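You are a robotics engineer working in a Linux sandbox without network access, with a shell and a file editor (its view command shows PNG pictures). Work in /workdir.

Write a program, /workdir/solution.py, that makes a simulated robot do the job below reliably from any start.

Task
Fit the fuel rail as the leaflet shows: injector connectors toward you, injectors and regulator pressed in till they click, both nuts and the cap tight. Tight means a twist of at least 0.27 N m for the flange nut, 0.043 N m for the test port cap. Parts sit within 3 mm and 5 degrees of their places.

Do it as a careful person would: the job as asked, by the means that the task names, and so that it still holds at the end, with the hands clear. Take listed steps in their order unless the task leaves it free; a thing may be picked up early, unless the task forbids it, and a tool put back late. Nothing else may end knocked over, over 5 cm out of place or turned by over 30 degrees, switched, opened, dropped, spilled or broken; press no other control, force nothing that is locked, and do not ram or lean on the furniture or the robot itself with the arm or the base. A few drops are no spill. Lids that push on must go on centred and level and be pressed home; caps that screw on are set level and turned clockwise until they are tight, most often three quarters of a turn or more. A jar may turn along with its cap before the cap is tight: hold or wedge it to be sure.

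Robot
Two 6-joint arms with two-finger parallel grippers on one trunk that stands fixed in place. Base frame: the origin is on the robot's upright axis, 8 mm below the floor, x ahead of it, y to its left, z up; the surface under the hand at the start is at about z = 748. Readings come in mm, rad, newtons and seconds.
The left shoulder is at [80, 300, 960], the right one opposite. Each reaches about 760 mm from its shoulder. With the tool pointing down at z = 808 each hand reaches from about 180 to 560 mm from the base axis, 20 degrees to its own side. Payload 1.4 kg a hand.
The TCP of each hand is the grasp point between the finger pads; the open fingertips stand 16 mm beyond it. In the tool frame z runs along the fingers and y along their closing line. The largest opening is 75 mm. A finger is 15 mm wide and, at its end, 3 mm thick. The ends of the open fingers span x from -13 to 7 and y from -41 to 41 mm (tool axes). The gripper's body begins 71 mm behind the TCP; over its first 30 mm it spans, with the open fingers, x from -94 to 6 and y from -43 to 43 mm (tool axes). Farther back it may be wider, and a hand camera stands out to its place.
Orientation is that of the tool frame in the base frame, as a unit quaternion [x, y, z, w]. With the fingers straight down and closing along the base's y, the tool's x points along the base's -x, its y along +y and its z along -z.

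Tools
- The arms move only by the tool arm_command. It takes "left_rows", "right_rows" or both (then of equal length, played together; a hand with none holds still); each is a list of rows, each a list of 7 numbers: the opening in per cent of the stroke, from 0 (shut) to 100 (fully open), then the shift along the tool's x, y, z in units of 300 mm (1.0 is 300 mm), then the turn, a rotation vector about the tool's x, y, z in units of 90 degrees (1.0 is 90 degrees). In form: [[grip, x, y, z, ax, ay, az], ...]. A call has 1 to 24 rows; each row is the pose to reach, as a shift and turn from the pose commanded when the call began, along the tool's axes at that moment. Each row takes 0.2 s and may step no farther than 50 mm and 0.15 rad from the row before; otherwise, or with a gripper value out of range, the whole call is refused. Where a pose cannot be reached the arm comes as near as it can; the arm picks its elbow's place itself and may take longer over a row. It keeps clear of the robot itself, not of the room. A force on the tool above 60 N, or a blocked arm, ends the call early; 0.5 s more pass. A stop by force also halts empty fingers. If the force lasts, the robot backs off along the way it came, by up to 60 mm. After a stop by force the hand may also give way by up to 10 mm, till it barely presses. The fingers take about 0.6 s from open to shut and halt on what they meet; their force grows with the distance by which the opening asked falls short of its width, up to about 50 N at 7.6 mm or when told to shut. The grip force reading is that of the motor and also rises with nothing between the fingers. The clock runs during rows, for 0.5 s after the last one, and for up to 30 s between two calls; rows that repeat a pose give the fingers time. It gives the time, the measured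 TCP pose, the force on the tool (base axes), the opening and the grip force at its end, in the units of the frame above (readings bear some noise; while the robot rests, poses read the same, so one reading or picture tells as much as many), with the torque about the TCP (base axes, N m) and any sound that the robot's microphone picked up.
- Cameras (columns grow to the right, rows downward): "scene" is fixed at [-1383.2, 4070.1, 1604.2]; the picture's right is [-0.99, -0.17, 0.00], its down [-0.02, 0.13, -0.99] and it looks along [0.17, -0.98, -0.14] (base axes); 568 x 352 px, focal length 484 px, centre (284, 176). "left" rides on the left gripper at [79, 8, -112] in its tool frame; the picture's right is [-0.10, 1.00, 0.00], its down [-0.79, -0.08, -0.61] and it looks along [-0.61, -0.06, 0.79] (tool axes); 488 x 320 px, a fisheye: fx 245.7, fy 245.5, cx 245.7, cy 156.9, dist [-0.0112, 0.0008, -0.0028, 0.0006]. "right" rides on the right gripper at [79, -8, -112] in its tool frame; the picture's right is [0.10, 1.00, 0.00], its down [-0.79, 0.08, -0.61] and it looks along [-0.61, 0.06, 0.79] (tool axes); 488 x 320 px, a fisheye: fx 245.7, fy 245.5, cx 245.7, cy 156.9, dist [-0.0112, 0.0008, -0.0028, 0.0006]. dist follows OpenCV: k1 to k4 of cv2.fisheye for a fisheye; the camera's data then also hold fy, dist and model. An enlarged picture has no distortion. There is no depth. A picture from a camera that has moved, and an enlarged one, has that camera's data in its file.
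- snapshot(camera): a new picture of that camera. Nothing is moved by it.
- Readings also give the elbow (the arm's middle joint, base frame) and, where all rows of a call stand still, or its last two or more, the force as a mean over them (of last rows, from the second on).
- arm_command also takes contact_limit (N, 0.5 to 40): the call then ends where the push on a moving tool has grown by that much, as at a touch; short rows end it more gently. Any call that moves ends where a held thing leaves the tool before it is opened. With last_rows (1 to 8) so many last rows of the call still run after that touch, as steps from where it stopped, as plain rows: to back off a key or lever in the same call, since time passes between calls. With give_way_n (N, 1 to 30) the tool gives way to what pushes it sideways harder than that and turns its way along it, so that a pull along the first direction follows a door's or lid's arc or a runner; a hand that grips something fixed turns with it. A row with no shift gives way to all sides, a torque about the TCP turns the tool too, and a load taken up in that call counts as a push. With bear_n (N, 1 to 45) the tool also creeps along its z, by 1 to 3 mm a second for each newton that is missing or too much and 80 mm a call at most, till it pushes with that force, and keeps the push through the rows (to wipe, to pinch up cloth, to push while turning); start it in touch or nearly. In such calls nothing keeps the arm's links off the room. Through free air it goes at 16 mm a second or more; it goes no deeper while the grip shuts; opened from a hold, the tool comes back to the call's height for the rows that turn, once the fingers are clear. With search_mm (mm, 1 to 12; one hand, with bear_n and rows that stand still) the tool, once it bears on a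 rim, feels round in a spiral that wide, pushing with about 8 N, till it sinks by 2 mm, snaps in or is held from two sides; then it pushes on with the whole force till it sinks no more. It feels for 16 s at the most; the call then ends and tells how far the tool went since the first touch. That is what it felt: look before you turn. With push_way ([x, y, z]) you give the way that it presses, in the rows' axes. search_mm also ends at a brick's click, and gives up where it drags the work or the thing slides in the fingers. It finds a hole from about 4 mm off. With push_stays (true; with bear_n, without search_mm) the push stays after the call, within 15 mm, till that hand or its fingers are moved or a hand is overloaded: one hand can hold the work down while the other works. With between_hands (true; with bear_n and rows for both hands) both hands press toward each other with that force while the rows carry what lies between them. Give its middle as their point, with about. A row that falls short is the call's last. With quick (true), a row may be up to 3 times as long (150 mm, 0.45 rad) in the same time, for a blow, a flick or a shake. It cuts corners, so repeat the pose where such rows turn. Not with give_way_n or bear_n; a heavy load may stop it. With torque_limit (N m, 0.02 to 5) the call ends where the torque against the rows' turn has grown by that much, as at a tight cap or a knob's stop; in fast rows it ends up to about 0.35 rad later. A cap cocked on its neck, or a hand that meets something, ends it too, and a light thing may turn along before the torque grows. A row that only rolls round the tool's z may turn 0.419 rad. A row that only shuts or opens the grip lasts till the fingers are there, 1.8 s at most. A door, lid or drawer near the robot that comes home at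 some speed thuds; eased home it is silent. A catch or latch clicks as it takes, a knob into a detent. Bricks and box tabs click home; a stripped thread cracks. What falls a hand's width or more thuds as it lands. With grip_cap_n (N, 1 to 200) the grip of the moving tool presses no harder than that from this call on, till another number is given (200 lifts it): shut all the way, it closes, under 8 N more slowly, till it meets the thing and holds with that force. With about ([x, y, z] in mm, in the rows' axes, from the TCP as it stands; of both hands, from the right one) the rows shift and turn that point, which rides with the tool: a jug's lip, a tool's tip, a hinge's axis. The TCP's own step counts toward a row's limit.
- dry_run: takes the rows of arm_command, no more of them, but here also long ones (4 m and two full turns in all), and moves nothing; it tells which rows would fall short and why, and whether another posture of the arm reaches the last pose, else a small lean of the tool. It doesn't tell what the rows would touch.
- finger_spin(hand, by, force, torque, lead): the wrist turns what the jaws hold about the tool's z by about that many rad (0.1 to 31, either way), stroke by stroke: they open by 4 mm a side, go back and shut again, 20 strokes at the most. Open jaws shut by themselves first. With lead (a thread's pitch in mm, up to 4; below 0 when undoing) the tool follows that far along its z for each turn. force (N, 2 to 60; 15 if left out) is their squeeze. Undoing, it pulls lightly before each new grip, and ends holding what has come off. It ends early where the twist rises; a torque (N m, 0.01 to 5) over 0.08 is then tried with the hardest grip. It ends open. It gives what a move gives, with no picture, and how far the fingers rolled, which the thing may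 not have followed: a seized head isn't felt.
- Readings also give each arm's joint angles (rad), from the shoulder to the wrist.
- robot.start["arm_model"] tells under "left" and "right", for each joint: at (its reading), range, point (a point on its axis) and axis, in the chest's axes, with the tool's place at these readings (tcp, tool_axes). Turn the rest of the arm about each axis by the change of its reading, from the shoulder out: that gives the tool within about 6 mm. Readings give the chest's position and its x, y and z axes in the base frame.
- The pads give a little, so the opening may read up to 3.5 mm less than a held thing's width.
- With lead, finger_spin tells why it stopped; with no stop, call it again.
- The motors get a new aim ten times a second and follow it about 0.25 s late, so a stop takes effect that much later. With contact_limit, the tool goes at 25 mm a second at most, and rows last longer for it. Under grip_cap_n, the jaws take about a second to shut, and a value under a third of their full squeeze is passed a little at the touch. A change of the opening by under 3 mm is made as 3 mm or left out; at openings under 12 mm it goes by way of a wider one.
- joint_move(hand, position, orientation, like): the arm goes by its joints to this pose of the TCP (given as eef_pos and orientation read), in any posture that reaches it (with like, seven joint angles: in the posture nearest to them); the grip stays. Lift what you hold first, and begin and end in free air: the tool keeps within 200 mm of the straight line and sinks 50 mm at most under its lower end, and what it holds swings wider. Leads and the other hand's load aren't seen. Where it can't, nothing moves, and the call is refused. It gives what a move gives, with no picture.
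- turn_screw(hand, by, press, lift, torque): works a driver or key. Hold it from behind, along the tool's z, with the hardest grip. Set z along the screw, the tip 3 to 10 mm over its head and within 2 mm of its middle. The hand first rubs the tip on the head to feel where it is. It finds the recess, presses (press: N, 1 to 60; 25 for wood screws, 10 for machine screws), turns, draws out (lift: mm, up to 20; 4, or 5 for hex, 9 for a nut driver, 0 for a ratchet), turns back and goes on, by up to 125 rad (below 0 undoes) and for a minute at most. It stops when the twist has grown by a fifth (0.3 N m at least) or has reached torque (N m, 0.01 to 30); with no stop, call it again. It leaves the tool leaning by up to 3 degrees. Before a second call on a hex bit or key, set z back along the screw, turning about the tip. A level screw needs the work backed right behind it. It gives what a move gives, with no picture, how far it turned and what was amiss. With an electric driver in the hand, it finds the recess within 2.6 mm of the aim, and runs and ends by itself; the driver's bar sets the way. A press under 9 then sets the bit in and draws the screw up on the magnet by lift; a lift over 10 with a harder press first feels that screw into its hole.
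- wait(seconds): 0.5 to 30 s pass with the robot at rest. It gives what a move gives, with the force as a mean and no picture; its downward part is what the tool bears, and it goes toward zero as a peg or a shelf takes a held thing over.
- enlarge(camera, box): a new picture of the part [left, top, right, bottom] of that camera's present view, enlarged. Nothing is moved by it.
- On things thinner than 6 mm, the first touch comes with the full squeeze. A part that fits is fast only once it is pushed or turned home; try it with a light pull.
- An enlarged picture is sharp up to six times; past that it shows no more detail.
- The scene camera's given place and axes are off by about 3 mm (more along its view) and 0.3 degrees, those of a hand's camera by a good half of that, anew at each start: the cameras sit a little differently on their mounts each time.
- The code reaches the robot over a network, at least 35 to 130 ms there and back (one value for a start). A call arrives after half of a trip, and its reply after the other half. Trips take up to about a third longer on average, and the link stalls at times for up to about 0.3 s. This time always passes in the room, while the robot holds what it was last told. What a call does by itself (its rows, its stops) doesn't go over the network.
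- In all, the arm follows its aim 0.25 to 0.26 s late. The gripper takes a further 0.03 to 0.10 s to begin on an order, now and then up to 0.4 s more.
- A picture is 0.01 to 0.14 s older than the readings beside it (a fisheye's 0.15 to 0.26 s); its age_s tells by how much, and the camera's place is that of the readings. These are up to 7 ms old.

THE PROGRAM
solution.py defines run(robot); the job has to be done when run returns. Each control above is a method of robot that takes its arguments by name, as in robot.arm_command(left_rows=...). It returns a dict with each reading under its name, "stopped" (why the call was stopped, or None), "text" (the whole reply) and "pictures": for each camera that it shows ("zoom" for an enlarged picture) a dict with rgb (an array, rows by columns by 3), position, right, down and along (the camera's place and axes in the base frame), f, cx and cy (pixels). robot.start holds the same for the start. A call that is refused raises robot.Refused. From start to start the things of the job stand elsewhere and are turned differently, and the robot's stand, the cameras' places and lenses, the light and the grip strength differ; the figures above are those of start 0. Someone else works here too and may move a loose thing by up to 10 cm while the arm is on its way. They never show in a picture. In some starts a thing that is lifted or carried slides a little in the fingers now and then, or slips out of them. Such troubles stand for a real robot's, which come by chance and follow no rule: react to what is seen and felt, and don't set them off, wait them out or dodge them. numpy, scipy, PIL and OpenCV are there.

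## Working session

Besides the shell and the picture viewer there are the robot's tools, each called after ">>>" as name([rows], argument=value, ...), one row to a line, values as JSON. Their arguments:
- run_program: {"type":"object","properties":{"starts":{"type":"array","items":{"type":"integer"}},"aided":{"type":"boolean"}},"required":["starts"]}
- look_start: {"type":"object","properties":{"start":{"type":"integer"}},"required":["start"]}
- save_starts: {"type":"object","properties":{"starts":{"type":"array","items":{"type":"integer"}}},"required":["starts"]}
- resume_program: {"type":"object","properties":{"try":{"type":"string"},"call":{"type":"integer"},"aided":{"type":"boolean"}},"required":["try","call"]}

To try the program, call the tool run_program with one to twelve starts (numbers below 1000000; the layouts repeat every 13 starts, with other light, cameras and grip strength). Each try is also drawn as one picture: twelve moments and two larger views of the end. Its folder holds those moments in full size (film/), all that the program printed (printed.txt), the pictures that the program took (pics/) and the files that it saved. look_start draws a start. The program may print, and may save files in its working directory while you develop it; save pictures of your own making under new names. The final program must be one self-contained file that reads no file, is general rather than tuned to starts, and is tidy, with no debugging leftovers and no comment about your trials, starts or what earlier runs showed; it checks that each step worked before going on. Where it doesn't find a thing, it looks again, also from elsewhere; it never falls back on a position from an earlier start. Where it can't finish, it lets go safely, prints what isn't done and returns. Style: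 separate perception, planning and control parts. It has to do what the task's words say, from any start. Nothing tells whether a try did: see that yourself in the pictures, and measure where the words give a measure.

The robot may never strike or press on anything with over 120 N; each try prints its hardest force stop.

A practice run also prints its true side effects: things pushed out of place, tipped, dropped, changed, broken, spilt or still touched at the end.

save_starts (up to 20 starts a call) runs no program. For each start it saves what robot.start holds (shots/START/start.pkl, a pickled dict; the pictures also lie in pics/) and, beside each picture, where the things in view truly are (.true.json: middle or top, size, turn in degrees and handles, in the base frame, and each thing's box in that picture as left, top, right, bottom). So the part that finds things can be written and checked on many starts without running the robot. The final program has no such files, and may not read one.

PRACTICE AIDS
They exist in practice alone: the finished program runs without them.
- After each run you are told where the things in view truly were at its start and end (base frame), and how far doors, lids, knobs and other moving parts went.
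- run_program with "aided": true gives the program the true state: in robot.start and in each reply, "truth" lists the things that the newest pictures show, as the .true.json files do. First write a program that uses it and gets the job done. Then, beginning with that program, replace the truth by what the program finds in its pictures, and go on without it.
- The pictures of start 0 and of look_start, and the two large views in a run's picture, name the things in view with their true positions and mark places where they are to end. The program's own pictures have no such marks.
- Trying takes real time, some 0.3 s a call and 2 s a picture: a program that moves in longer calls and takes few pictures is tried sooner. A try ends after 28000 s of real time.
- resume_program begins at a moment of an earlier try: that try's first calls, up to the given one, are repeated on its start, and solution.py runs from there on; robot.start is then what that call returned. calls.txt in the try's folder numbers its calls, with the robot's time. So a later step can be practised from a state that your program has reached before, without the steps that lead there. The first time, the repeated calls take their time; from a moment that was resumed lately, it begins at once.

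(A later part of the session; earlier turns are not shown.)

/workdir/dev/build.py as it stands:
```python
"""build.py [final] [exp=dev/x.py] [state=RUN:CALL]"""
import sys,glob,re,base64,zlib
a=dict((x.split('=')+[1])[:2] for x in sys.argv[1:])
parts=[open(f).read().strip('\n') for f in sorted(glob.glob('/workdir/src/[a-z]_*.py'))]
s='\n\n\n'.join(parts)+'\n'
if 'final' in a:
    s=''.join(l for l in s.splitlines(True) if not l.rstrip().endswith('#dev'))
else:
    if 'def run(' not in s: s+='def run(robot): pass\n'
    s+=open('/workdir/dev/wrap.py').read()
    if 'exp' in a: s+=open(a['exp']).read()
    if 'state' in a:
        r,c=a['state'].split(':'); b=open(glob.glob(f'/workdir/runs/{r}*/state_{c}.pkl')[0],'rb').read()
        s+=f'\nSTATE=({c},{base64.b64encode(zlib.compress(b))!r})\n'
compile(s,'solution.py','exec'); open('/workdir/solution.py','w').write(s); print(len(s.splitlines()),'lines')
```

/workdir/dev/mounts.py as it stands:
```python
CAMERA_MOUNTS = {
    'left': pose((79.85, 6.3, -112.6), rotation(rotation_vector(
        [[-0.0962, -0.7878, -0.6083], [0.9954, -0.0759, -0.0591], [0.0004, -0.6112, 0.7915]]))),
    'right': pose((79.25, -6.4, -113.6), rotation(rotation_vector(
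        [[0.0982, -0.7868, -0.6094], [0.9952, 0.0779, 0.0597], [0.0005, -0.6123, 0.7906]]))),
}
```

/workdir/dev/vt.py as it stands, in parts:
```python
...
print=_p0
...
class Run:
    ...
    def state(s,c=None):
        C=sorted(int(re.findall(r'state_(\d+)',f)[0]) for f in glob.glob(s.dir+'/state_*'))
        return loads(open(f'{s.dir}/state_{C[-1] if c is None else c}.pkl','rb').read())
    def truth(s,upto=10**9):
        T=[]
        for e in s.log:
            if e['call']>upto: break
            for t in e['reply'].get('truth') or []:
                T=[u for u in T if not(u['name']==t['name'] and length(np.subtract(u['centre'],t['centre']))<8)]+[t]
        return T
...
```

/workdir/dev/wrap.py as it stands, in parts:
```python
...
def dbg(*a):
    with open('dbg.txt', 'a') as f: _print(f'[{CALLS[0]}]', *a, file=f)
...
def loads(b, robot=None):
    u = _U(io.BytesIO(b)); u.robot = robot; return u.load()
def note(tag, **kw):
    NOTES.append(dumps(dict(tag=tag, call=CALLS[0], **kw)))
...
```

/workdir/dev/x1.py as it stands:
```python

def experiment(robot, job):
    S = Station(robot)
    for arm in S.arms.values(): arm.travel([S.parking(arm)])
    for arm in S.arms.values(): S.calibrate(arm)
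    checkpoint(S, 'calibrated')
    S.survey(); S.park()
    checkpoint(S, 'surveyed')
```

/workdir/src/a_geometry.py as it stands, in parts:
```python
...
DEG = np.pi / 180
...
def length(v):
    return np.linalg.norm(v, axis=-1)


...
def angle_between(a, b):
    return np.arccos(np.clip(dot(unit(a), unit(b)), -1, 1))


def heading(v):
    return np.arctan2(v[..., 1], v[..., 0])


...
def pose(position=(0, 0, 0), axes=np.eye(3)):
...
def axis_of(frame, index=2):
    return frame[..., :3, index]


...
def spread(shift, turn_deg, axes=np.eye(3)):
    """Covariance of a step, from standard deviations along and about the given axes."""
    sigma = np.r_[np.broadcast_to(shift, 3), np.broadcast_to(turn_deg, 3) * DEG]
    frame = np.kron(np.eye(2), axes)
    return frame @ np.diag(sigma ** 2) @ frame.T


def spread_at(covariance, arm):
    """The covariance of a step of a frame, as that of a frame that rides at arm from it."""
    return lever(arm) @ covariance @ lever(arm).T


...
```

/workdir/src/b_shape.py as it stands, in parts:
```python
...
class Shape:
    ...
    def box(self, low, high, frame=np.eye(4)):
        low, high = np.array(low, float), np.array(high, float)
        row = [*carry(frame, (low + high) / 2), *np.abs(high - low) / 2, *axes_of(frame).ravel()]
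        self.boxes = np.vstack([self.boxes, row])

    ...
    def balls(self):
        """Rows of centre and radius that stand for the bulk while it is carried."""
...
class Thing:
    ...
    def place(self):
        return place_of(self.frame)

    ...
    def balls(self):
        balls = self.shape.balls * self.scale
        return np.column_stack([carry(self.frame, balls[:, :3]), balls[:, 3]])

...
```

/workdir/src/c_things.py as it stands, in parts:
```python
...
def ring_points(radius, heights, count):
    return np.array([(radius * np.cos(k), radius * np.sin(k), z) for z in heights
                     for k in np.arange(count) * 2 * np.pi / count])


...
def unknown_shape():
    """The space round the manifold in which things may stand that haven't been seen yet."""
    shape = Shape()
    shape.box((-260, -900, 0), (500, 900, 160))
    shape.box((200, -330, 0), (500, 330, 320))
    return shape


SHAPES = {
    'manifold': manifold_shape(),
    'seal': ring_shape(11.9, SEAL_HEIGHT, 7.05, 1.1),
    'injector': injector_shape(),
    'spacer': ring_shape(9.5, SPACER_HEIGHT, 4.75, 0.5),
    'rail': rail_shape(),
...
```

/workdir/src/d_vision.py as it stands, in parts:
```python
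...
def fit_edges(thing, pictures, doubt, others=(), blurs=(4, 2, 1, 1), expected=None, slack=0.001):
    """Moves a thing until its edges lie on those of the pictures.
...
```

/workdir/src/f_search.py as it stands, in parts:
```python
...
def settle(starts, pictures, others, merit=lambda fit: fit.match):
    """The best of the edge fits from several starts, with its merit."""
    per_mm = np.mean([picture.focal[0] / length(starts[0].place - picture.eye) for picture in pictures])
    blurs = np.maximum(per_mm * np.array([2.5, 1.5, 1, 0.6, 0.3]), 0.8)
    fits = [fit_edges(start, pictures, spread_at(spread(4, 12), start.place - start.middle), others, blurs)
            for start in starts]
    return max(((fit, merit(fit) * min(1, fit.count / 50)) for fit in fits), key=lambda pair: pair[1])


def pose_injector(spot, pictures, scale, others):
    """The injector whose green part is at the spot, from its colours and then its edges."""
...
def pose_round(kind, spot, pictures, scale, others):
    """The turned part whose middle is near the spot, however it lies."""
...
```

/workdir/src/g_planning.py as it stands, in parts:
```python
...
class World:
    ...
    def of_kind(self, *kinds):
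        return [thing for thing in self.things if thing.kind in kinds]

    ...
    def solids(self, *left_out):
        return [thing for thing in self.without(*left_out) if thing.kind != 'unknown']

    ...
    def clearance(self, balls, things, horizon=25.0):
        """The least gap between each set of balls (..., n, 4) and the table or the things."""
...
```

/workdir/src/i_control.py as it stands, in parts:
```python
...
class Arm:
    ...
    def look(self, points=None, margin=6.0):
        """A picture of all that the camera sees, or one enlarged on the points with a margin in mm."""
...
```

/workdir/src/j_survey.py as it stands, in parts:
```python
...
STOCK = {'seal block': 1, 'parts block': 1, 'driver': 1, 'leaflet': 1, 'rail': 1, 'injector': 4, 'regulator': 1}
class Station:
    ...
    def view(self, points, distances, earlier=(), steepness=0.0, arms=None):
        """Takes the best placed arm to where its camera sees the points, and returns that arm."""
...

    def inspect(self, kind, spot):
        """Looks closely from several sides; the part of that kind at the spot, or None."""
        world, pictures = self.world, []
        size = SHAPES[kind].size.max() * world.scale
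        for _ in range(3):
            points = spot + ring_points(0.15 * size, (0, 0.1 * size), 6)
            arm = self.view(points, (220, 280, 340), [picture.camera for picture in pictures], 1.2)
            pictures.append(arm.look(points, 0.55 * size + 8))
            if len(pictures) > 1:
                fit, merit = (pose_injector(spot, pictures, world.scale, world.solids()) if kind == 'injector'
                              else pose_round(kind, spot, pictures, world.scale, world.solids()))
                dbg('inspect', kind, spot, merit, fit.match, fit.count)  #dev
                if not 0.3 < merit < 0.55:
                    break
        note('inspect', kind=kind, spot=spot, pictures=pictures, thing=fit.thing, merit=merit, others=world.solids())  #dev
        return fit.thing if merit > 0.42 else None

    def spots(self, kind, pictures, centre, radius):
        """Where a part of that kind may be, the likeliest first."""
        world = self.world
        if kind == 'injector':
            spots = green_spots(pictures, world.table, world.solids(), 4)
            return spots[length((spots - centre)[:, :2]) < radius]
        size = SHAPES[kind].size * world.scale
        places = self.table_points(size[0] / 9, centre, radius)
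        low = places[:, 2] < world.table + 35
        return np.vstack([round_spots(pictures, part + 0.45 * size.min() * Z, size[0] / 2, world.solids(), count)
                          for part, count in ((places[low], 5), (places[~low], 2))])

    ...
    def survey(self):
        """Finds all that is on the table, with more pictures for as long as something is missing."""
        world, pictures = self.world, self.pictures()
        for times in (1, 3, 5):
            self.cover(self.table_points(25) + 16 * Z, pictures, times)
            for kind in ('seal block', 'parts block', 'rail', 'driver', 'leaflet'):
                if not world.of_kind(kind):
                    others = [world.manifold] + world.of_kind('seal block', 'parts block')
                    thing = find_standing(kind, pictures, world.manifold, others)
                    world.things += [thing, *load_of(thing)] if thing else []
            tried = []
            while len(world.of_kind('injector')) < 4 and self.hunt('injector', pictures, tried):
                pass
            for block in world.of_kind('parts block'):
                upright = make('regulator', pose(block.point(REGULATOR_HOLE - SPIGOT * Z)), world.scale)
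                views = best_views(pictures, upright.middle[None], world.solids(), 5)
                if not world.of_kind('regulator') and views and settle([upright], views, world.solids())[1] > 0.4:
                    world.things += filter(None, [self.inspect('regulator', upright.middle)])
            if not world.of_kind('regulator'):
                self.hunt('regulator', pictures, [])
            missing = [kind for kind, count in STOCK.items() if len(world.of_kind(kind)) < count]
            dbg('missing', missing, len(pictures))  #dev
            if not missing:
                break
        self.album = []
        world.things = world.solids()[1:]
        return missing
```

```bash
cd /workdir; which git; cat > /tmp/t.py <<'E'
exec(open('/workdir/dev/vt.py').read())
for n in range(13):
    W=loads(pickle.load(open(f'/workdir/dev/world{n}.pkl','rb'))); M=W[0]
    print(n,M.kind,M.place,round(heading(axis_of(M.frame,0))/DEG),round(M.scale,2),sorted(set(STOCK)-{t.kind for t in W}))
    print('   ',[(t.kind[0],*np.round(t.middle-M.place[2]*Z).astype(int).tolist(),round(heading(axis_of(t.frame))/DEG),float(round(axis_of(t.frame)[2],1)),float(round(axis_of(t.frame,1)[2],1))) for t in W if t.kind in('injector','regulator')])
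R=Run('022_start13/'); print([t for t in R.truth() if 'green' in t['name'] or 'regul' in t['name']][:5])
E
python3 /tmp/t.py
```

```text
0 manifold [526.52 -52.24 750.88] 2 1.0 []
    [('i', 502, 377, 2, -32, 0.3, -0.7), ('i', 681, 210, 10, 175, -0.6, -0.5), ('i', 668, 54, 8, 66, 0.1, 0.5), ('i', 668, 382, 2, 23, 0.3, -0.7), ('r', 382, -465, 12, 95, 0.0, -0.0)]
1 manifold [ 416.86 -254.62  740.12] -2 0.96 ['driver']
    [('i', 448, -66, 14, 47, -0.0, -1.0), ('i', 554, -204, 9, -62, 0.3, -0.8), ('i', 246, 159, 20, -156, 0.0, -0.7), ('i', 534, 134, 0, 92, 0.3, -0.5), ('r', 571, -442, 12, 154, 0.9, -0.2)]
2 manifold [507.85   9.26 737.39] -5 0.88 []
    [('i', 633, -31, 6, 14, 0.5, 0.0), ('i', 576, 196, 6, 124, -0.0, -0.5), ('i', 584, 89, 32, -169, -0.1, -0.1), ('i', 460, 380, 5, 76, 0.0, -1.0), ('r', 492, -158, 21, 162, -0.0, 0.0)]
3 manifold [487.15 -80.03 735.88] 1 0.93 []
    [('i', 567, 90, 11, 177, 0.0, -1.0), ('i', 510, 338, 5, -99, 0.1, -1.0), ('i', 667, 287, 10, 117, 0.0, -0.7), ('i', 285, 260, 6, 90, 0.1, -1.0), ('r', 465, -323, 32, -146, 1.0, 0.0)]
4 manifold [519.78 -18.61 747.83] 0 1.0 []
    [('i', 316, 205, 9, 69, 0.0, -1.0), ('i', 486, 405, 8, -129, 0.1, -1.0), ('i', 666, -22, 8, 76, -0.2, 0.5), ('i', 658, 107, 8, 45, 0.0, 0.8), ('r', 578, -207, 25, -47, 0.1, 0.0)]
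5 manifold [566.18 -33.22 733.4 ] 3 0.87 []
    [('i', 436, 338, 10, 37, 0.1, 1.0), ('i', 376, -53, 8, -149, 0.0, -1.0), ('i', 706, 28, -1, 74, 0.1, 0.3), ('i', 696, 273, 4, 86, 0.3, 0.9), ('r', 617, -255, 13, 170, 0.2, 0.0)]
6 manifold [517.02 -58.56 753.23] -4 0.88 []
    [('i', 448, 51, 7, -179, -0.0, -1.0), ('i', 508, 139, 4, 145, 0.0, -1.0), ('i', 520, 344, -1, -16, 0.1, -0.9), ('i', 668, 191, -4, -7, 0.2, -0.8), ('r', 575, -137, 24, 75, -0.9, 0.3)]
7 manifold [534.64 -25.23 740.67] 5 0.93 []
    [('i', 525, 180, 11, 4, -0.1, -0.7), ('i', 496, 362, 10, 122, 0.0, -0.9), ('i', 383, 381, 6, 26, -0.1, -1.0), ('i', 665, 168, 10, 147, -0.4, -0.9), ('r', 689, -116, 12, 140, 0.2, -0.1)]
8 manifold [ 505.02 -154.56  742.77] -1 0.89 []
    [('i', 428, 256, 12, 69, -0.2, 0.8), ('i', 606, 43, 3, 39, 0.2, 0.3), ('i', 639, -162, 8, 77, 0.0, 0.5), ('i', 636, 227, 3, 20, 0.1, -0.8), ('r', 467, -375, 33, -103, 1.0, 0.1)]
9 manifold [473.23  35.37 739.07] 6 0.88 []
    [('i', 478, 237, 1, -46, 0.1, -0.6), ('i', 351, 501, 4, 31, -0.0, -1.0), ('i', 286, 460, 6, 102, 0.0, -1.0), ('i', 612, 215, -3, -119, -0.1, -0.3), ('r', 567, -165, 8, -147, 0.0, -0.0)]
10 manifold [501.48 -23.3  734.93] 2 1.0 []
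    [('i', 427, 73, 15, -94, 0.1, -0.2), ('i', 488, 213, 4, -58, 0.3, -0.9), ('i', 284, 257, 6, 60, -0.0, -1.0), ('i', 648, 143, -5, 42, 0.7, -0.2), ('r', 636, 130, 7, 66, -0.4, 0.0)]
11 manifold [528.47  11.08 744.94] 4 0.9 []
    [('i', 575, 184, 21, -177, -0.3, -0.8), ('i', 470, 251, 6, -30, -0.0, -1.0), ('i', 634, 363, 8, 133, -0.0, -0.8), ('i', 648, 202, 10, 121, -0.2, 0.7), ('r', 595, -148, 20, 142, -0.0, 0.0)]
12 manifold [531.59 -20.21 737.87] 5 0.98 []
    [('i', 316, 27, 8, 69, 0.0, -1.0), ('i', 627, 374, -2, 158, -0.0, -1.0), ('i', 505, 361, 5, 179, 0.1, -1.0), ('i', 428, 397, 7, -113, 0.1, -1.0), ('r', 599, -195, 22, -107, -0.0, -0.0)]
[{'name': 'green injector', 'centre': [504.0, 383.0, 759.0], 'size': [22.0, 40.0, 79.0], 'yaw': 44.0, 'tilt': 90, 'foot_top_z': [747.0, 771.0]}, {'name': 'green injector', 'centre': [665.0, 47.0, 763.0], 'size': [22.0, 40.0, 79.0], 'yaw': -9.0, 'tilt': 90, 'foot_top_z': [745.0, 781.0]}, {'name': 'green injector', 'centre': [663.0, 379.0, 759.0], 'size': [22.0, 40.0, 79.0], 'yaw': 114.0, 'tilt': 90, 'foot_top_z': [747.0, 771.0]}, {'name': 'green injector', 'centre': [684.0, 212.0, 759.0], 'size': [22.0, 40.0, 79.0], 'yaw': -62.0, 'tilt': 90, 'foot_top_z': [747.0, 771.0]}, {'name': 'pressure regulator', 'centre': [384.0, -466.0, 768.0], 'size': [40.0, 40.0, 57.0], 'yaw': 94.0, 'tilt': 90, 'foot_top_z': [748.0, 788.0]}]which: no git in (/usr/local/sbin:/usr/local/bin:/usr/sbin:/usr/bin:/sbin:/bin)
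```

```bash
cd /workdir; python3 - <<'E'
p='src/f_search.py'; s=open(p).read()
s=s.replace('''    blurs = np.maximum(per_mm * np.array([2.5, 1.5, 1, 0.6, 0.3]), 0.8)
    fits = [fit_edges(start, pictures, spread_at(spread(4, 12), start.place - start.middle), others, blurs)
            for start in starts]''','''    blurs = np.maximum(per_mm * np.array([3, 2, 1.5, 1, 0.6, 0.4, 0.3]), 0.8)
    fits = [fit_edges(start, pictures, spread_at(spread(4, 12), start.place - start.middle), others, blurs, slack=2.5)
            for start in starts]''')
open(p,'w').write(s)
p='src/c_things.py'; s=open(p).read()
s=s.replace("shape.box((-260, -900, 0), (500, 900, 160))","shape.box((-420, -900, 0), (500, 900, 160))")
open(p,'w').write(s)
p='src/j_survey.py'; s=open(p).read()
a=s.index('    def inspect('); b=s.index('    def spots(')
s=s[:a]+'''    def inspect(self, kind, spot):
        """Looks closely from several sides; the part of that kind at the spot, or None."""
        world, pictures, merit = self.world, [], 0.0
        size = SHAPES[kind].size.max() * world.scale
        points = spot + ring_points(0.15 * size, (0, 0.1 * size), 6)
        while len(pictures) < 2 or 0.3 < merit < 0.62 and len(pictures) < 4:
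            try:
                arm = self.view(points, (220, 280, 340), [picture.camera for picture in pictures], 1.2)
            except Setback:
                break
            pictures.append(arm.look(points, 0.55 * size + 8))
            fit, merit = (pose_injector(spot, pictures, world.scale, world.solids()) if kind == 'injector'
                          else pose_round(kind, spot, pictures, world.scale, world.solids()))
            merit *= world.clearance(fit.thing.balls(), world.solids()) > -9
            dbg('inspect', kind, spot, arm.side, merit, fit.match, fit.count)  #dev
            note('inspect', kind=kind, spot=spot, pictures=pictures, thing=fit.thing, merit=merit, others=world.solids())  #dev
        return fit.thing if merit > 0.45 else None

'''+s[b:]
s=s.replace('''            tried = []
            while len''','''            if world.of_kind('driver') and world.of_kind('leaflet'):
                world.of_kind('unknown')[0].frame = world.manifold.frame @ pose((150, 0, -90))
            tried = []
            while len''')
open(p,'w').write(s)
E
python3 dev/build.py exp=dev/x1.py; grep -v TEXT runs/022_start13/dbg.txt | grep -E "driver|missing"
```

```text
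1960 lines
[100] driver []
[131] missing ['driver'] 27
[187] driver []
[187] missing ['driver'] 47
[248] driver []
[248] missing ['driver'] 68
```

>>> run_program(starts=[13,14,15,16,17,18,19,20,21,22,23,24], aided=true)

```text
start 13: the program ran to its end; ended at 721 s after 272 calls; force stops 0; side effects: none; picture: runs/025_start13/film.png
truly, at the start (base frame, mm): injector seal middle [384.0, 270.0, 783.0], turned -88.0 degrees; injector seal middle [448.0, 273.0, 783.0], turned -88.0 degrees; injector seal middle [512.0, 275.0, 783.0], turned -88.0 degrees; injector seal middle [576.0, 277.0, 783.0], turned -88.0 degrees; fuel rail middle [411.0, -49.0, 773.0], turned -85.0 degrees; rail spacer middle [414.0, -302.0, 783.0], turned -87.0 degrees; rail spacer middle [478.0, -300.0, 783.0], turned -87.0 degrees; green injector middle [504.0, 383.0, 759.0], turned 44.0 degrees; green injector middle [663.0, 379.0, 759.0], turned 114.0 degrees; green injector middle [684.0, 212.0, 759.0], turned -62.0 degrees; flange nut middle [417.0, -371.0, 774.0], turned -87.0 degrees; flange nut middle [481.0, -368.0, 774.0], turned -87.0 degrees; pressure regulator middle [384.0, -466.0, 768.0], turned 94.0 degrees; test port cap middle [550.0, -365.0, 778.0], turned -87.0 degrees; injector block middle [482.0, 236.0, 763.0], turned -88.0 degrees; rail parts block middle [511.0, -332.0, 763.0], turned -87.0 degrees
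truly, at the end (base frame, mm): injector seal middle [384.0, 270.0, 783.0], turned -88.0 degrees; injector seal middle [448.0, 273.0, 783.0], turned -88.0 degrees; injector seal middle [512.0, 275.0, 783.0], turned -88.0 degrees; injector seal middle [576.0, 277.0, 783.0], turned -88.0 degrees; fuel rail middle [411.0, -49.0, 773.0], turned -85.0 degrees; rail spacer middle [414.0, -302.0, 783.0], turned -87.0 degrees; rail spacer middle [478.0, -300.0, 783.0], turned -87.0 degrees; green injector middle [504.0, 383.0, 759.0], turned 44.0 degrees; green injector middle [663.0, 379.0, 759.0], turned 114.0 degrees; green injector middle [684.0, 212.0, 759.0], turned -62.0 degrees; flange nut middle [417.0, -371.0, 774.0], turned -87.0 degrees; flange nut middle [481.0, -368.0, 774.0], turned -87.0 degrees; pressure regulator middle [384.0, -466.0, 768.0], turned 94.0 degrees; test port cap middle [550.0, -365.0, 778.0], turned -87.0 degrees; nut driver middle [555.0, -497.0, 826.0], turned -66.0 degrees; rail parts block middle [511.0, -332.0, 763.0], turned -87.0 degrees

start 14: the program ran to its end; ended at 848 s after 321 calls; force stops 0; side effects: none; picture: runs/025_start14/film.png
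truly, at the start (base frame, mm): injector seal middle [285.0, 106.0, 771.0], turned -85.0 degrees; injector seal middle [347.0, 111.0, 771.0], turned -85.0 degrees; injector seal middle [408.0, 117.0, 771.0], turned -85.0 degrees; injector seal middle [469.0, 122.0, 771.0], turned -85.0 degrees; fuel rail middle [313.0, -208.0, 762.0], turned -79.0 degrees; rail spacer middle [261.0, -496.0, 772.0], turned -88.0 degrees; rail spacer middle [322.0, -494.0, 772.0], turned -88.0 degrees; green injector middle [448.0, -65.0, 757.0], turned 136.0 degrees; green injector middle [248.0, 157.0, 749.0], turned -60.0 degrees; green injector middle [554.0, -199.0, 754.0], turned 13.0 degrees; green injector middle [525.0, 130.0, 749.0], turned 170.0 degrees; flange nut middle [263.0, -562.0, 763.0], turned -88.0 degrees; flange nut middle [325.0, -560.0, 763.0], turned -88.0 degrees; pressure regulator middle [566.0, -437.0, 757.0], turned -45.0 degrees; test port cap middle [391.0, -557.0, 767.0], turned -88.0 degrees; rail parts block middle [354.0, -526.0, 753.0], turned -88.0 degrees
truly, at the end (base frame, mm): injector seal middle [285.0, 106.0, 771.0], turned -85.0 degrees; injector seal middle [347.0, 111.0, 771.0], turned -85.0 degrees; injector seal middle [408.0, 117.0, 771.0], turned -85.0 degrees; injector seal middle [469.0, 122.0, 771.0], turned -85.0 degrees; fuel rail middle [313.0, -208.0, 762.0], turned -79.0 degrees; rail spacer middle [261.0, -496.0, 772.0], turned -88.0 degrees; rail spacer middle [322.0, -494.0, 772.0], turned -88.0 degrees; green injector middle [448.0, -65.0, 757.0], turned 136.0 degrees; green injector middle [248.0, 157.0, 749.0], turned -60.0 degrees; green injector middle [554.0, -199.0, 754.0], turned 13.0 degrees; green injector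 middle [525.0, 130.0, 749.0], turned 170.0 degrees; flange nut middle [263.0, -562.0, 763.0], turned -88.0 degrees; flange nut middle [325.0, -560.0, 763.0], turned -88.0 degrees; pressure regulator middle [566.0, -437.0, 757.0], turned -45.0 degrees; test port cap middle [391.0, -557.0, 767.0], turned -88.0 degrees; rail parts block middle [354.0, -526.0, 753.0], turned -88.0 degrees

start 15: the program ran to its end; ended at 397 s after 155 calls; force stops 0; side effects: none; picture: runs/025_start15/film.png
truly, at the start (base frame, mm): injector seal middle [534.0, 359.0, 763.0], turned -77.0 degrees; injector seal middle [589.0, 372.0, 763.0], turned -77.0 degrees; injector seal middle [643.0, 384.0, 763.0], turned -77.0 degrees; fuel rail middle [373.0, 100.0, 755.0], turned -91.0 degrees; rail spacer middle [360.0, -251.0, 764.0], turned -93.0 degrees; rail spacer middle [416.0, -254.0, 764.0], turned -93.0 degrees; green injector middle [463.0, 378.0, 743.0], turned 166.0 degrees; green injector middle [578.0, 92.0, 776.0], turned 178.0 degrees; flange nut middle [357.0, -311.0, 756.0], turned -93.0 degrees; flange nut middle [413.0, -314.0, 756.0], turned -93.0 degrees; pressure regulator middle [495.0, -159.0, 758.0], turned 164.0 degrees; test port cap middle [473.0, -317.0, 760.0], turned -93.0 degrees; rail parts block middle [442.0, -286.0, 747.0], turned -93.0 degrees; nut driver middle [417.0, -436.0, 802.0], turned -93.0 degrees
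truly, at the end (base frame, mm): injector seal middle [698.0, 396.0, 763.0], turned -77.0 degrees; fuel rail middle [373.0, 100.0, 755.0], turned -91.0 degrees; rail spacer middle [360.0, -251.0, 764.0], turned -93.0 degrees; rail spacer middle [416.0, -254.0, 764.0], turned -93.0 degrees; green injector middle [578.0, 92.0, 776.0], turned 178.0 degrees; green injector middle [576.0, 194.0, 746.0], turned 62.0 degrees; green injector middle [633.0, -38.0, 748.0], turned 14.0 degrees; flange nut middle [357.0, -311.0, 756.0], turned -93.0 degrees; flange nut middle [413.0, -314.0, 756.0], turned -93.0 degrees; pressure regulator middle [495.0, -159.0, 758.0], turned 164.0 degrees; test port cap middle [473.0, -317.0, 760.0], turned -93.0 degrees; nut driver middle [417.0, -436.0, 802.0], turned -93.0 degrees; nut driver stand middle [417.0, -436.0, 749.0], turned -93.0 degrees; rail parts block middle [442.0, -286.0, 747.0], turned -93.0 degrees; injector block middle [623.0, 346.0, 746.0], turned -77.0 degrees

start 16: the program ran to its end; ended at 1096 s after 393 calls; force stops 0; side effects: none; picture: runs/025_start16/film.png
truly, at the start (base frame, mm): injector seal middle [431.0, 234.0, 763.0], turned -67.0 degrees; injector seal middle [486.0, 257.0, 763.0], turned -67.0 degrees; injector seal middle [541.0, 281.0, 763.0], turned -67.0 degrees; injector seal middle [596.0, 304.0, 763.0], turned -67.0 degrees; fuel rail middle [395.0, -80.0, 754.0], turned -95.0 degrees; rail spacer middle [345.0, -320.0, 764.0], turned -91.0 degrees; rail spacer middle [404.0, -322.0, 764.0], turned -91.0 degrees; green injector middle [570.0, 87.0, 750.0], turned -110.0 degrees; green injector middle [667.0, 281.0, 741.0], turned -152.0 degrees; green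 injector middle [289.0, 255.0, 741.0], turned 177.0 degrees; green injector middle [511.0, 332.0, 741.0], turned -10.0 degrees; flange nut middle [343.0, -384.0, 755.0], turned -91.0 degrees; flange nut middle [403.0, -385.0, 755.0], turned -91.0 degrees; pressure regulator middle [469.0, -327.0, 767.0], turned -91.0 degrees; test port cap middle [468.0, -387.0, 759.0], turned -91.0 degrees; rail parts block middle [433.0, -354.0, 745.0], turned -91.0 degrees
truly, at the end (base frame, mm): injector seal middle [431.0, 234.0, 763.0], turned -67.0 degrees; fuel rail middle [395.0, -80.0, 754.0], turned -95.0 degrees; rail spacer middle [345.0, -320.0, 764.0], turned -91.0 degrees; rail spacer middle [404.0, -322.0, 764.0], turned -91.0 degrees; green injector middle [570.0, 87.0, 750.0], turned -110.0 degrees; green injector middle [667.0, 281.0, 741.0], turned -152.0 degrees; green injector middle [289.0, 255.0, 741.0], turned 177.0 degrees; flange nut middle [343.0, -384.0, 755.0], turned -91.0 degrees; flange nut middle [403.0, -385.0, 755.0], turned -91.0 degrees; pressure regulator middle [469.0, -327.0, 767.0], turned -91.0 degrees; test port cap middle [468.0, -387.0, 759.0], turned -91.0 degrees; nut driver middle [465.0, -521.0, 804.0], turned -88.0 degrees; rail parts block middle [433.0, -354.0, 745.0], turned -91.0 degrees; nut driver stand middle [465.0, -521.0, 748.0], turned -88.0 degrees; injector block middle [527.0, 237.0, 745.0], turned -67.0 degrees

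start 17: the program ran to its end; ended at 346 s after 136 calls; force stops 0; side effects: none; picture: runs/025_start17/film.png
truly, at the start (base frame, mm): injector seal middle [388.0, 308.0, 780.0], turned -90.0 degrees; injector seal middle [452.0, 308.0, 780.0], turned -90.0 degrees; injector seal middle [516.0, 309.0, 780.0], turned -90.0 degrees; injector seal middle [581.0, 309.0, 780.0], turned -90.0 degrees; fuel rail middle [409.0, -25.0, 770.0], turned -91.0 degrees; rail spacer middle [393.0, -276.0, 780.0], turned -90.0 degrees; rail spacer middle [457.0, -275.0, 780.0], turned -90.0 degrees; green injector middle [319.0, 207.0, 756.0], turned 159.0 degrees; green injector middle [487.0, 405.0, 756.0], turned -40.0 degrees; flange nut middle [394.0, -344.0, 771.0], turned -90.0 degrees; flange nut middle [458.0, -343.0, 771.0], turned -90.0 degrees; pressure regulator middle [580.0, -206.0, 774.0], turned -41.0 degrees; test port cap middle [527.0, -343.0, 775.0], turned -90.0 degrees; rail parts block middle [489.0, -309.0, 760.0], turned -90.0 degrees; nut driver middle [462.0, -475.0, 823.0], turned -104.0 degrees; nut driver stand middle [462.0, -475.0, 764.0], turned -104.0 degrees
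truly, at the end (base frame, mm): injector seal middle [388.0, 308.0, 780.0], turned -90.0 degrees; injector seal middle [452.0, 308.0, 780.0], turned -90.0 degrees; fuel rail middle [409.0, -25.0, 770.0], turned -91.0 degrees; rail spacer middle [393.0, -276.0, 780.0], turned -90.0 degrees; rail spacer middle [457.0, -275.0, 780.0], turned -90.0 degrees; green injector middle [319.0, 207.0, 756.0], turned 159.0 degrees; green injector middle [670.0, 118.0, 759.0], turned 10.0 degrees; green injector middle [487.0, 405.0, 756.0], turned -40.0 degrees; green injector middle [702.0, -18.0, 756.0], turned 177.0 degrees; flange nut middle [394.0, -344.0, 771.0], turned -90.0 degrees; flange nut middle [458.0, -343.0, 771.0], turned -90.0 degrees; pressure regulator middle [580.0, -206.0, 774.0], turned -41.0 degrees; test port cap middle [527.0, -343.0, 775.0], turned -90.0 degrees; nut driver middle [462.0, -475.0, 823.0], turned -104.0 degrees; nut driver stand middle [462.0, -475.0, 764.0], turned -104.0 degrees; rail parts block middle [489.0, -309.0, 760.0], turned -90.0 degrees

start 18: the program ran to its end; ended at 337 s after 134 calls; force stops 0; side effects: none; picture: runs/025_start18/film.png
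truly, at the start (base frame, mm): injector seal middle [417.0, 251.0, 761.0], turned -79.0 degrees; injector seal middle [472.0, 262.0, 761.0], turned -79.0 degrees; injector seal middle [527.0, 272.0, 761.0], turned -79.0 degrees; injector seal middle [582.0, 283.0, 761.0], turned -79.0 degrees; fuel rail middle [459.0, -45.0, 753.0], turned 91.0 degrees; rail spacer middle [502.0, -301.0, 762.0], turned -92.0 degrees; rail spacer middle [558.0, -304.0, 762.0], turned -92.0 degrees; green injector middle [375.0, -54.0, 741.0], turned -61.0 degrees; green injector middle [694.0, 285.0, 741.0], turned 5.0 degrees; green injector middle [444.0, 346.0, 741.0], turned -47.0 degrees; flange nut middle [499.0, -361.0, 754.0], turned -92.0 degrees; flange nut middle [555.0, -363.0, 754.0], turned -92.0 degrees; pressure regulator middle [617.0, -254.0, 748.0], turned -93.0 degrees; test port cap middle [616.0, -366.0, 758.0], turned -92.0 degrees; nut driver middle [513.0, -484.0, 800.0], turned -79.0 degrees; nut driver stand middle [513.0, -484.0, 747.0], turned -79.0 degrees
truly, at the end (base frame, mm): injector seal middle [417.0, 251.0, 761.0], turned -79.0 degrees; injector seal middle [472.0, 262.0, 761.0], turned -79.0 degrees; injector seal middle [527.0, 272.0, 761.0], turned -79.0 degrees; injector seal middle [582.0, 283.0, 761.0], turned -79.0 degrees; fuel rail middle [459.0, -45.0, 753.0], turned 91.0 degrees; rail spacer middle [502.0, -301.0, 762.0], turned -92.0 degrees; rail spacer middle [558.0, -304.0, 762.0], turned -92.0 degrees; green injector middle [375.0, -54.0, 741.0], turned -61.0 degrees; green injector middle [694.0, 285.0, 741.0], turned 5.0 degrees; green injector middle [695.0, 26.0, 741.0], turned 153.0 degrees; flange nut middle [499.0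, -361.0, 754.0], turned -92.0 degrees; flange nut middle [555.0, -363.0, 754.0], turned -92.0 degrees; pressure regulator middle [617.0, -254.0, 748.0], turned -93.0 degrees; test port cap middle [616.0, -366.0, 758.0], turned -92.0 degrees; nut driver middle [513.0, -484.0, 800.0], turned -79.0 degrees; nut driver stand middle [513.0, -484.0, 747.0], turned -79.0 degrees

start 19: the program ran to its end; ended at 328 s after 132 calls; force stops 0; side effects: none; picture: runs/025_start19/film.png
truly, at the start (base frame, mm): injector seal middle [431.0, 266.0, 778.0], turned -93.0 degrees; injector seal middle [488.0, 263.0, 778.0], turned -93.0 degrees; injector seal middle [545.0, 259.0, 778.0], turned -93.0 degrees; injector seal middle [602.0, 256.0, 778.0], turned -93.0 degrees; fuel rail middle [352.0, -77.0, 769.0], turned -94.0 degrees; rail spacer middle [446.0, -305.0, 778.0], turned -100.0 degrees; rail spacer middle [502.0, -315.0, 778.0], turned -100.0 degrees; green injector middle [454.0, 40.0, 758.0], turned -147.0 degrees; green injector middle [506.0, 122.0, 764.0], turned 81.0 degrees; green injector middle [524.0, 345.0, 757.0], turned 69.0 degrees; flange nut middle [435.0, -365.0, 770.0], turned -100.0 degrees; flange nut middle [491.0, -375.0, 770.0], turned -100.0 degrees; pressure regulator middle [659.0, -184.0, 766.0], turned -15.0 degrees; test port cap middle [552.0, -385.0, 774.0], turned -100.0 degrees; rail parts block middle [524.0, -350.0, 761.0], turned -100.0 degrees; injector block middle [514.0, 228.0, 760.0], turned -93.0 degrees
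truly, at the end (base frame, mm): injector seal middle [431.0, 266.0, 778.0], turned -93.0 degrees; injector seal middle [488.0, 263.0, 778.0], turned -93.0 degrees; injector seal middle [545.0, 259.0, 778.0], turned -93.0 degrees; injector seal middle [602.0, 256.0, 778.0], turned -93.0 degrees; fuel rail middle [352.0, -77.0, 769.0], turned -94.0 degrees; rail spacer middle [446.0, -305.0, 778.0], turned -100.0 degrees; rail spacer middle [502.0, -315.0, 778.0], turned -100.0 degrees; green injector middle [668.0, 183.0, 757.0], turned 89.0 degrees; green injector middle [454.0, 40.0, 758.0], turned -147.0 degrees; green injector middle [506.0, 122.0, 764.0], turned 81.0 degrees; green injector middle [524.0, 345.0, 757.0], turned 69.0 degrees; flange nut middle [435.0, -365.0, 770.0], turned -100.0 degrees; flange nut middle [491.0, -375.0, 770.0], turned -100.0 degrees; pressure regulator middle [659.0, -184.0, 766.0], turned -15.0 degrees; test port cap middle [552.0, -385.0, 774.0], turned -100.0 degrees; nut driver middle [466.0, -514.0, 817.0], turned -130.0 degrees

start 20: the program ran to its end; ended at 324 s after 132 calls; force stops 0; side effects: none; picture: runs/025_start20/film.png
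truly, at the start (base frame, mm): injector seal middle [378.0, 291.0, 772.0], turned -85.0 degrees; injector seal middle [437.0, 296.0, 772.0], turned -85.0 degrees; injector seal middle [496.0, 302.0, 772.0], turned -85.0 degrees; injector seal middle [555.0, 307.0, 772.0], turned -85.0 degrees; fuel rail middle [414.0, -12.0, 763.0], turned -80.0 degrees; rail spacer middle [407.0, -294.0, 772.0], turned -82.0 degrees; rail spacer middle [466.0, -285.0, 772.0], turned -82.0 degrees; green injector middle [519.0, 186.0, 750.0], turned 93.0 degrees; green injector middle [492.0, 362.0, 750.0], turned -150.0 degrees; green injector middle [383.0, 385.0, 750.0], turned 116.0 degrees; flange nut middle [416.0, -356.0, 764.0], turned -82.0 degrees; flange nut middle [475.0, -348.0, 764.0], turned -82.0 degrees; pressure regulator middle [691.0, -131.0, 759.0], turned -36.0 degrees; test port cap middle [538.0, -339.0, 768.0], turned -82.0 degrees; injector block middle [469.0, 265.0, 754.0], turned -85.0 degrees; rail parts block middle [500.0, -312.0, 754.0], turned -82.0 degrees
truly, at the end (base frame, mm): fuel rail middle [414.0, -12.0, 763.0], turned -80.0 degrees; rail spacer middle [407.0, -294.0, 772.0], turned -82.0 degrees; rail spacer middle [466.0, -285.0, 772.0], turned -82.0 degrees; green injector middle [519.0, 186.0, 750.0], turned 93.0 degrees; green injector middle [658.0, 174.0, 750.0], turned -101.0 degrees; green injector middle [383.0, 385.0, 750.0], turned 116.0 degrees; flange nut middle [416.0, -356.0, 764.0], turned -82.0 degrees; flange nut middle [475.0, -348.0, 764.0], turned -82.0 degrees; pressure regulator middle [691.0, -131.0, 759.0], turned -36.0 degrees; test port cap middle [538.0, -339.0, 768.0], turned -82.0 degrees; nut driver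 middle [548.0, -473.0, 812.0], turned -88.0 degrees; rail parts block middle [500.0, -312.0, 754.0], turned -82.0 degrees; injector block middle [469.0, 265.0, 754.0], turned -85.0 degrees; nut driver stand middle [548.0, -473.0, 757.0], turned -88.0 degrees

start 21: the program ran to its end; ended at 1021 s after 377 calls; force stops 0; side effects: none; picture: runs/025_start21/film.png
truly, at the start (base frame, mm): injector seal middle [392.0, 172.0, 771.0], turned -92.0 degrees; injector seal middle [449.0, 171.0, 771.0], turned -92.0 degrees; injector seal middle [506.0, 169.0, 771.0], turned -92.0 degrees; injector seal middle [563.0, 168.0, 771.0], turned -92.0 degrees; fuel rail middle [374.0, -123.0, 762.0], turned -100.0 degrees; rail spacer middle [349.0, -365.0, 771.0], turned -93.0 degrees; rail spacer middle [406.0, -368.0, 771.0], turned -93.0 degrees; green injector middle [604.0, 50.0, 750.0], turned 112.0 degrees; green injector middle [429.0, 260.0, 750.0], turned 162.0 degrees; green injector middle [640.0, -159.0, 752.0], turned -16.0 degrees; green injector middle [637.0, 231.0, 750.0], turned 111.0 degrees; flange nut middle [346.0, -426.0, 763.0], turned -93.0 degrees; flange nut middle [403.0, -428.0, 763.0], turned -93.0 degrees; pressure regulator middle [467.0, -374.0, 774.0], turned -93.0 degrees; test port cap middle [465.0, -431.0, 767.0], turned -93.0 degrees; rail parts block middle [433.0, -399.0, 754.0], turned -93.0 degrees
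truly, at the end (base frame, mm): injector seal middle [563.0, 168.0, 771.0], turned -92.0 degrees; fuel rail middle [374.0, -123.0, 762.0], turned -100.0 degrees; rail spacer middle [349.0, -365.0, 771.0], turned -93.0 degrees; rail spacer middle [406.0, -368.0, 771.0], turned -93.0 degrees; green injector middle [604.0, 50.0, 750.0], turned 112.0 degrees; green injector middle [640.0, -159.0, 752.0], turned -16.0 degrees; green injector middle [637.0, 231.0, 750.0], turned 111.0 degrees; flange nut middle [346.0, -426.0, 763.0], turned -93.0 degrees; flange nut middle [403.0, -428.0, 763.0], turned -93.0 degrees; pressure regulator middle [467.0, -374.0, 774.0], turned -93.0 degrees; test port cap middle [465.0, -431.0, 767.0], turned -93.0 degrees; rail parts block middle [433.0, -399.0, 754.0], turned -93.0 degrees; nut driver middle [594.0, -583.0, 810.0], turned -79.0 degrees; nut driver stand middle [594.0, -583.0, 757.0], turned -79.0 degrees; injector block middle [476.0, 137.0, 753.0], turned -92.0 degrees

start 22: the program ran to its end; ended at 372 s after 148 calls; force stops 0; side effects: none; picture: runs/025_start22/film.png
truly, at the start (base frame, mm): injector seal middle [334.0, 389.0, 765.0], turned -104.0 degrees; injector seal middle [389.0, 375.0, 765.0], turned -104.0 degrees; injector seal middle [444.0, 362.0, 765.0], turned -104.0 degrees; injector seal middle [498.0, 348.0, 765.0], turned -104.0 degrees; fuel rail middle [358.0, 47.0, 757.0], turned -83.0 degrees; rail spacer middle [445.0, -245.0, 766.0], turned -84.0 degrees; rail spacer middle [501.0, -240.0, 766.0], turned -84.0 degrees; green injector middle [291.0, 458.0, 744.0], turned -171.0 degrees; green injector middle [606.0, 213.0, 744.0], turned -24.0 degrees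; green injector middle [481.0, 238.0, 745.0], turned 83.0 degrees; green injector middle [353.0, 498.0, 744.0], turned 121.0 degrees; flange nut middle [451.0, -305.0, 758.0], turned -84.0 degrees; flange nut middle [507.0, -300.0, 758.0], turned -84.0 degrees; pressure regulator middle [569.0, -160.0, 752.0], turned -55.0 degrees; test port cap middle [568.0, -293.0, 761.0], turned -84.0 degrees; nut driver middle [464.0, -421.0, 804.0], turned -109.0 degrees
truly, at the end (base frame, mm): injector seal middle [334.0, 389.0, 765.0], turned -104.0 degrees; fuel rail middle [358.0, 47.0, 757.0], turned -83.0 degrees; rail spacer middle [445.0, -245.0, 766.0], turned -84.0 degrees; rail spacer middle [501.0, -240.0, 766.0], turned -84.0 degrees; green injector middle [291.0, 458.0, 744.0], turned -171.0 degrees; green injector middle [606.0, 213.0, 744.0], turned -24.0 degrees; green injector middle [353.0, 498.0, 744.0], turned 121.0 degrees; flange nut middle [451.0, -305.0, 758.0], turned -84.0 degrees; flange nut middle [507.0, -300.0, 758.0], turned -84.0 degrees; pressure regulator middle [569.0, -160.0, 752.0], turned -55.0 degrees; test port cap middle [568.0, -293.0, 761.0], turned -84.0 degrees; nut driver middle [464.0, -421.0, 804.0], turned -109.0 degrees; injector block middle [408.0, 336.0, 748.0], turned -104.0 degrees; nut driver stand middle [464.0, -421.0, 751.0], turned -109.0 degrees; rail parts block middle [533.0, -267.0, 748.0], turned -84.0 degrees

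start 23: the program ran to its end; ended at 370 s after 141 calls; force stops 0; side effects: none; picture: runs/025_start23/film.png
truly, at the start (base frame, mm): injector seal middle [372.0, 353.0, 765.0], turned -92.0 degrees; injector seal middle [436.0, 351.0, 765.0], turned -92.0 degrees; injector seal middle [500.0, 350.0, 765.0], turned -92.0 degrees; injector seal middle [564.0, 348.0, 765.0], turned -92.0 degrees; fuel rail middle [378.0, -21.0, 756.0], turned -89.0 degrees; rail spacer middle [372.0, -288.0, 766.0], turned -85.0 degrees; rail spacer middle [436.0, -282.0, 766.0], turned -85.0 degrees; green injector middle [431.0, 71.0, 748.0], turned -176.0 degrees; green injector middle [648.0, 144.0, 745.0], turned 17.0 degrees; green injector middle [288.0, 255.0, 742.0], turned 150.0 degrees; green injector middle [449.0, 195.0, 743.0], turned -39.0 degrees; flange nut middle [379.0, -356.0, 757.0], turned -85.0 degrees; flange nut middle [442.0, -350.0, 757.0], turned -85.0 degrees; pressure regulator middle [444.0, -74.0, 759.0], turned 90.0 degrees; test port cap middle [512.0, -344.0, 761.0], turned -85.0 degrees; injector block middle [467.0, 313.0, 745.0], turned -92.0 degrees
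truly, at the end (base frame, mm): injector seal middle [372.0, 353.0, 765.0], turned -92.0 degrees; injector seal middle [436.0, 351.0, 765.0], turned -92.0 degrees; injector seal middle [500.0, 350.0, 765.0], turned -92.0 degrees; injector seal middle [564.0, 348.0, 765.0], turned -92.0 degrees; fuel rail middle [378.0, -21.0, 756.0], turned -89.0 degrees; rail spacer middle [372.0, -288.0, 766.0], turned -85.0 degrees; rail spacer middle [436.0, -282.0, 766.0], turned -85.0 degrees; green injector middle [431.0, 71.0, 748.0], turned -176.0 degrees; green injector middle [449.0, 195.0, 743.0], turned -39.0 degrees; flange nut middle [379.0, -356.0, 757.0], turned -85.0 degrees; flange nut middle [442.0, -350.0, 757.0], turned -85.0 degrees; pressure regulator middle [444.0, -74.0, 759.0], turned 90.0 degrees; test port cap middle [512.0, -344.0, 761.0], turned -85.0 degrees; nut driver middle [526.0, -487.0, 809.0], turned -92.0 degrees; rail parts block middle [471.0, -313.0, 746.0], turned -85.0 degrees; injector block middle [467.0, 313.0, 745.0], turned -92.0 degrees

start 24: the program ran to its end; ended at 317 s after 126 calls; force stops 0; side effects: none; picture: runs/025_start24/film.png
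truly, at the start (base frame, mm): injector seal middle [364.0, 364.0, 773.0], turned -89.0 degrees; injector seal middle [422.0, 365.0, 773.0], turned -89.0 degrees; injector seal middle [480.0, 366.0, 773.0], turned -89.0 degrees; injector seal middle [539.0, 368.0, 773.0], turned -89.0 degrees; fuel rail middle [409.0, 11.0, 764.0], turned -73.0 degrees; rail spacer middle [444.0, -248.0, 774.0], turned -92.0 degrees; rail spacer middle [502.0, -251.0, 774.0], turned -92.0 degrees; green injector middle [474.0, 253.0, 752.0], turned 60.0 degrees; green injector middle [636.0, 369.0, 752.0], turned -137.0 degrees; green injector middle [688.0, 225.0, 752.0], turned -144.0 degrees; flange nut middle [441.0, -310.0, 765.0], turned -92.0 degrees; flange nut middle [499.0, -313.0, 765.0], turned -92.0 degrees; pressure regulator middle [596.0, -147.0, 768.0], turned 142.0 degrees; test port cap middle [562.0, -315.0, 769.0], turned -92.0 degrees; rail parts block middle [530.0, -283.0, 756.0], turned -92.0 degrees; nut driver middle [622.0, -448.0, 813.0], turned -58.0 degrees
truly, at the end (base frame, mm): injector seal middle [364.0, 364.0, 773.0], turned -89.0 degrees; fuel rail middle [409.0, 11.0, 764.0], turned -73.0 degrees; rail spacer middle [444.0, -248.0, 774.0], turned -92.0 degrees; rail spacer middle [502.0, -251.0, 774.0], turned -92.0 degrees; green injector middle [636.0, 369.0, 752.0], turned -137.0 degrees; green injector middle [580.0, 185.0, 760.0], turned -83.0 degrees; green injector middle [688.0, 225.0, 752.0], turned -144.0 degrees; flange nut middle [441.0, -310.0, 765.0], turned -92.0 degrees; flange nut middle [499.0, -313.0, 765.0], turned -92.0 degrees; pressure regulator middle [596.0, -147.0, 768.0], turned 142.0 degrees; test port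 cap middle [562.0, -315.0, 769.0], turned -92.0 degrees; injector block middle [452.0, 332.0, 755.0], turned -89.0 degrees; nut driver middle [622.0, -448.0, 813.0], turned -58.0 degrees; rail parts block middle [530.0, -283.0, 756.0], turned -92.0 degrees; nut driver stand middle [622.0, -448.0, 759.0], turned -58.0 degrees
```

```bash
cd /workdir; cat >> dev/vt.py <<'E'
NAMES={'injector seal':'seal','fuel rail':'rail','rail spacer':'spacer','green injector':'injector','flange nut':'nut','pressure regulator':'regulator','test port cap':'cap','injector block':'seal block','rail parts block':'parts block','leaflet':'leaflet','nut driver stand':'driver'}
E
cat > dev/cmp.py <<'E'
exec(open('/workdir/dev/vt.py').read())
for d in sorted(glob.glob(f'/workdir/runs/{sys.argv[1]}*')):
    R=Run(os.path.basename(d)+'/'); S=R.state(); W=S.world; out=[]; used=[]
    for t in R.truth():
        k=NAMES.get(t['name'])
        if k not in('injector','regulator','driver','rail','seal block','parts block'): continue
        c=[(length((x.middle-t['centre'])[:2]),x) for x in W.of_kind(k)]
        e,x=min(c,key=lambda p:p[0],default=(99,None))
        if e>25: out.append(f"MISS {k} {t['centre']}")
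        else:
            used.append(x)
            if k in('injector','regulator'): out.append(f"{k[0]} {e:.0f}/{(x.middle-t['centre'])[2]:.0f} a{(heading(axis_of(x.frame))/DEG-t['yaw']+45)%90-45:.0f} t{angle_between(axis_of(x.frame),Z)/DEG:.0f}:{t.get('tilt')}")
            elif e>5: out.append(f'{k} {e:.0f}')
    print(d[-2:],' | '.join(out),[ (x.kind,x.middle) for x in W.of_kind('injector','regulator','driver') if x not in used])
E
python3 dev/cmp.py 025; for n in 13 14 16 21; do echo $n; grep -E "missing|leaflet|driver" runs/025_start$n/dbg.txt | cut -c1-150; done
```

```text
13 MISS driver [555.0, -497.0, 767.0] | i 0/-0 a-0 t90:90 | i 1/-1 a-0 t90:90 | i 1/-2 a0 t90:90 | i 0/-1 a0 t90:90 | r 3/-1 a-0 t90:90 []
14 i 2/0 a0 t90:90 | i 0/8 a0 t90:90 | i 3/1 a6 t92:92 | i 2/5 a0 t89:90 | MISS regulator [566.0, -437.0, 757.0] []
15 i 2/1 a-0 t90:90 | i 2/1 a-27 t95:95 | i 9/2 a-6 t102:1 | i 14/11 a3 t110:90 | r 5/1 a-0 t89:90 | driver 6 | parts block 5 []
16 i 6/2 a0 t90:90 | i 4/-1 a17 t90:91 | i 5/1 a0 t89:90 | i 6/6 a0 t90:90 | MISS regulator [469.0, -327.0, 767.0] []
17 i 4/5 a-0 t90:90 | i 2/-1 a43 t74:74 | i 5/1 a0 t90:90 | i 1/2 a-0 t90:90 | r 1/-1 a-0 t90:90 []
18 i 4/3 a0 t90:90 | i 4/1 a1 t89:90 | i 4/0 a1 t90:90 | i 4/0 a1 t90:90 | r 3/-1 a4 t75:75 []
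19 driver 8 | parts block 6 | i 5/1 a0 t90:90 | i 5/3 a-29 t95:96 | i 4/2 a-44 t106:107 | i 5/1 a0 t91:90 | r 4/-0 a-24 t53:53 []
20 driver 9 | rail 8 | i 8/-0 a-0 t91:90 | i 9/1 a-1 t90:90 | i 5/1 a-1 t90:90 | i 7/1 a-0 t91:90 | r 10/-0 a23 t52:53 | parts block 9 | seal block 8 []
21 i 2/-1 a-0 t90:90 | i 1/-1 a1 t90:90 | i 1/1 a-0 t90:90 | i 3/3 a0 t90:90 | MISS regulator [467.0, -374.0, 774.0] []
22 i 2/1 a-38 t85:84 | i 4/0 a0 t90:90 | i 4/3 a1 t90:90 | i 3/2 a1 t90:90 | r 2/0 a-3 t74:75 | parts block 6 []
23 seal block 7 | i 9/2 a45 t74:73 | rail 5 | i 7/3 a1 t91:90 | i 8/9 a1 t89:90 | i 9/7 a39 t85:84 | r 4/2 a1 t90:90 | parts block 8 []
24 i 2/-0 a-0 t89:90 | i 5/0 a-0 t90:90 | i 3/-1 a0 t90:90 | i 4/0 a-0 t90:90 | r 1/1 a0 t90:90 []
13
[106] driver []
[106] leaflet [0.36 0.46 0.48 0.37 0.48 0.48 0.41 0.47 0.47 0.41 0.47 0.41 0.4  0.45 0.45]
[142] missing ['driver'] 28
[207] driver []
[207] missing ['driver'] 48
[270] driver []
[270] missing ['driver'] 68
14
[100] driver [0.2  0.56 0.34 0.24 0.23 0.21 0.53 0.33 0.25 0.22]
[100] leaflet [0.44 0.47 0.49 0.43 0.46 0.48 0.41 0.46 0.48 0.44 0.44 0.45 0.41 0.45 0.44]
[153] missing ['regulator'] 26
[239] missing ['regulator'] 42
[320] missing ['regulator'] 58
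16
[104] driver [0.67 0.67 0.54 0.33 0.25 0.67 0.67 0.65 0.32 0.27]
[104] leaflet [0.46 0.53 0.38 0.47 0.53 0.48 0.48 0.53 0.48 0.48 0.53 0.48 0.47 0.5  0.47]
[174] missing ['regulator'] 26
[288] missing ['regulator'] 45
[392] missing ['regulator'] 65
21
[98] driver [0.57 0.58 0.55 0.29 0.3  0.55 0.58 0.57 0.29 0.3 ]
[98] leaflet [0.56 0.55 0.53 0.52 0.49 0.46 0.5  0.47 0.43 0.56 0.59 0.57 0.46 0.47 0.43]
[164] missing ['regulator'] 25
[273] missing ['regulator'] 47
[375] missing ['regulator'] 67
```

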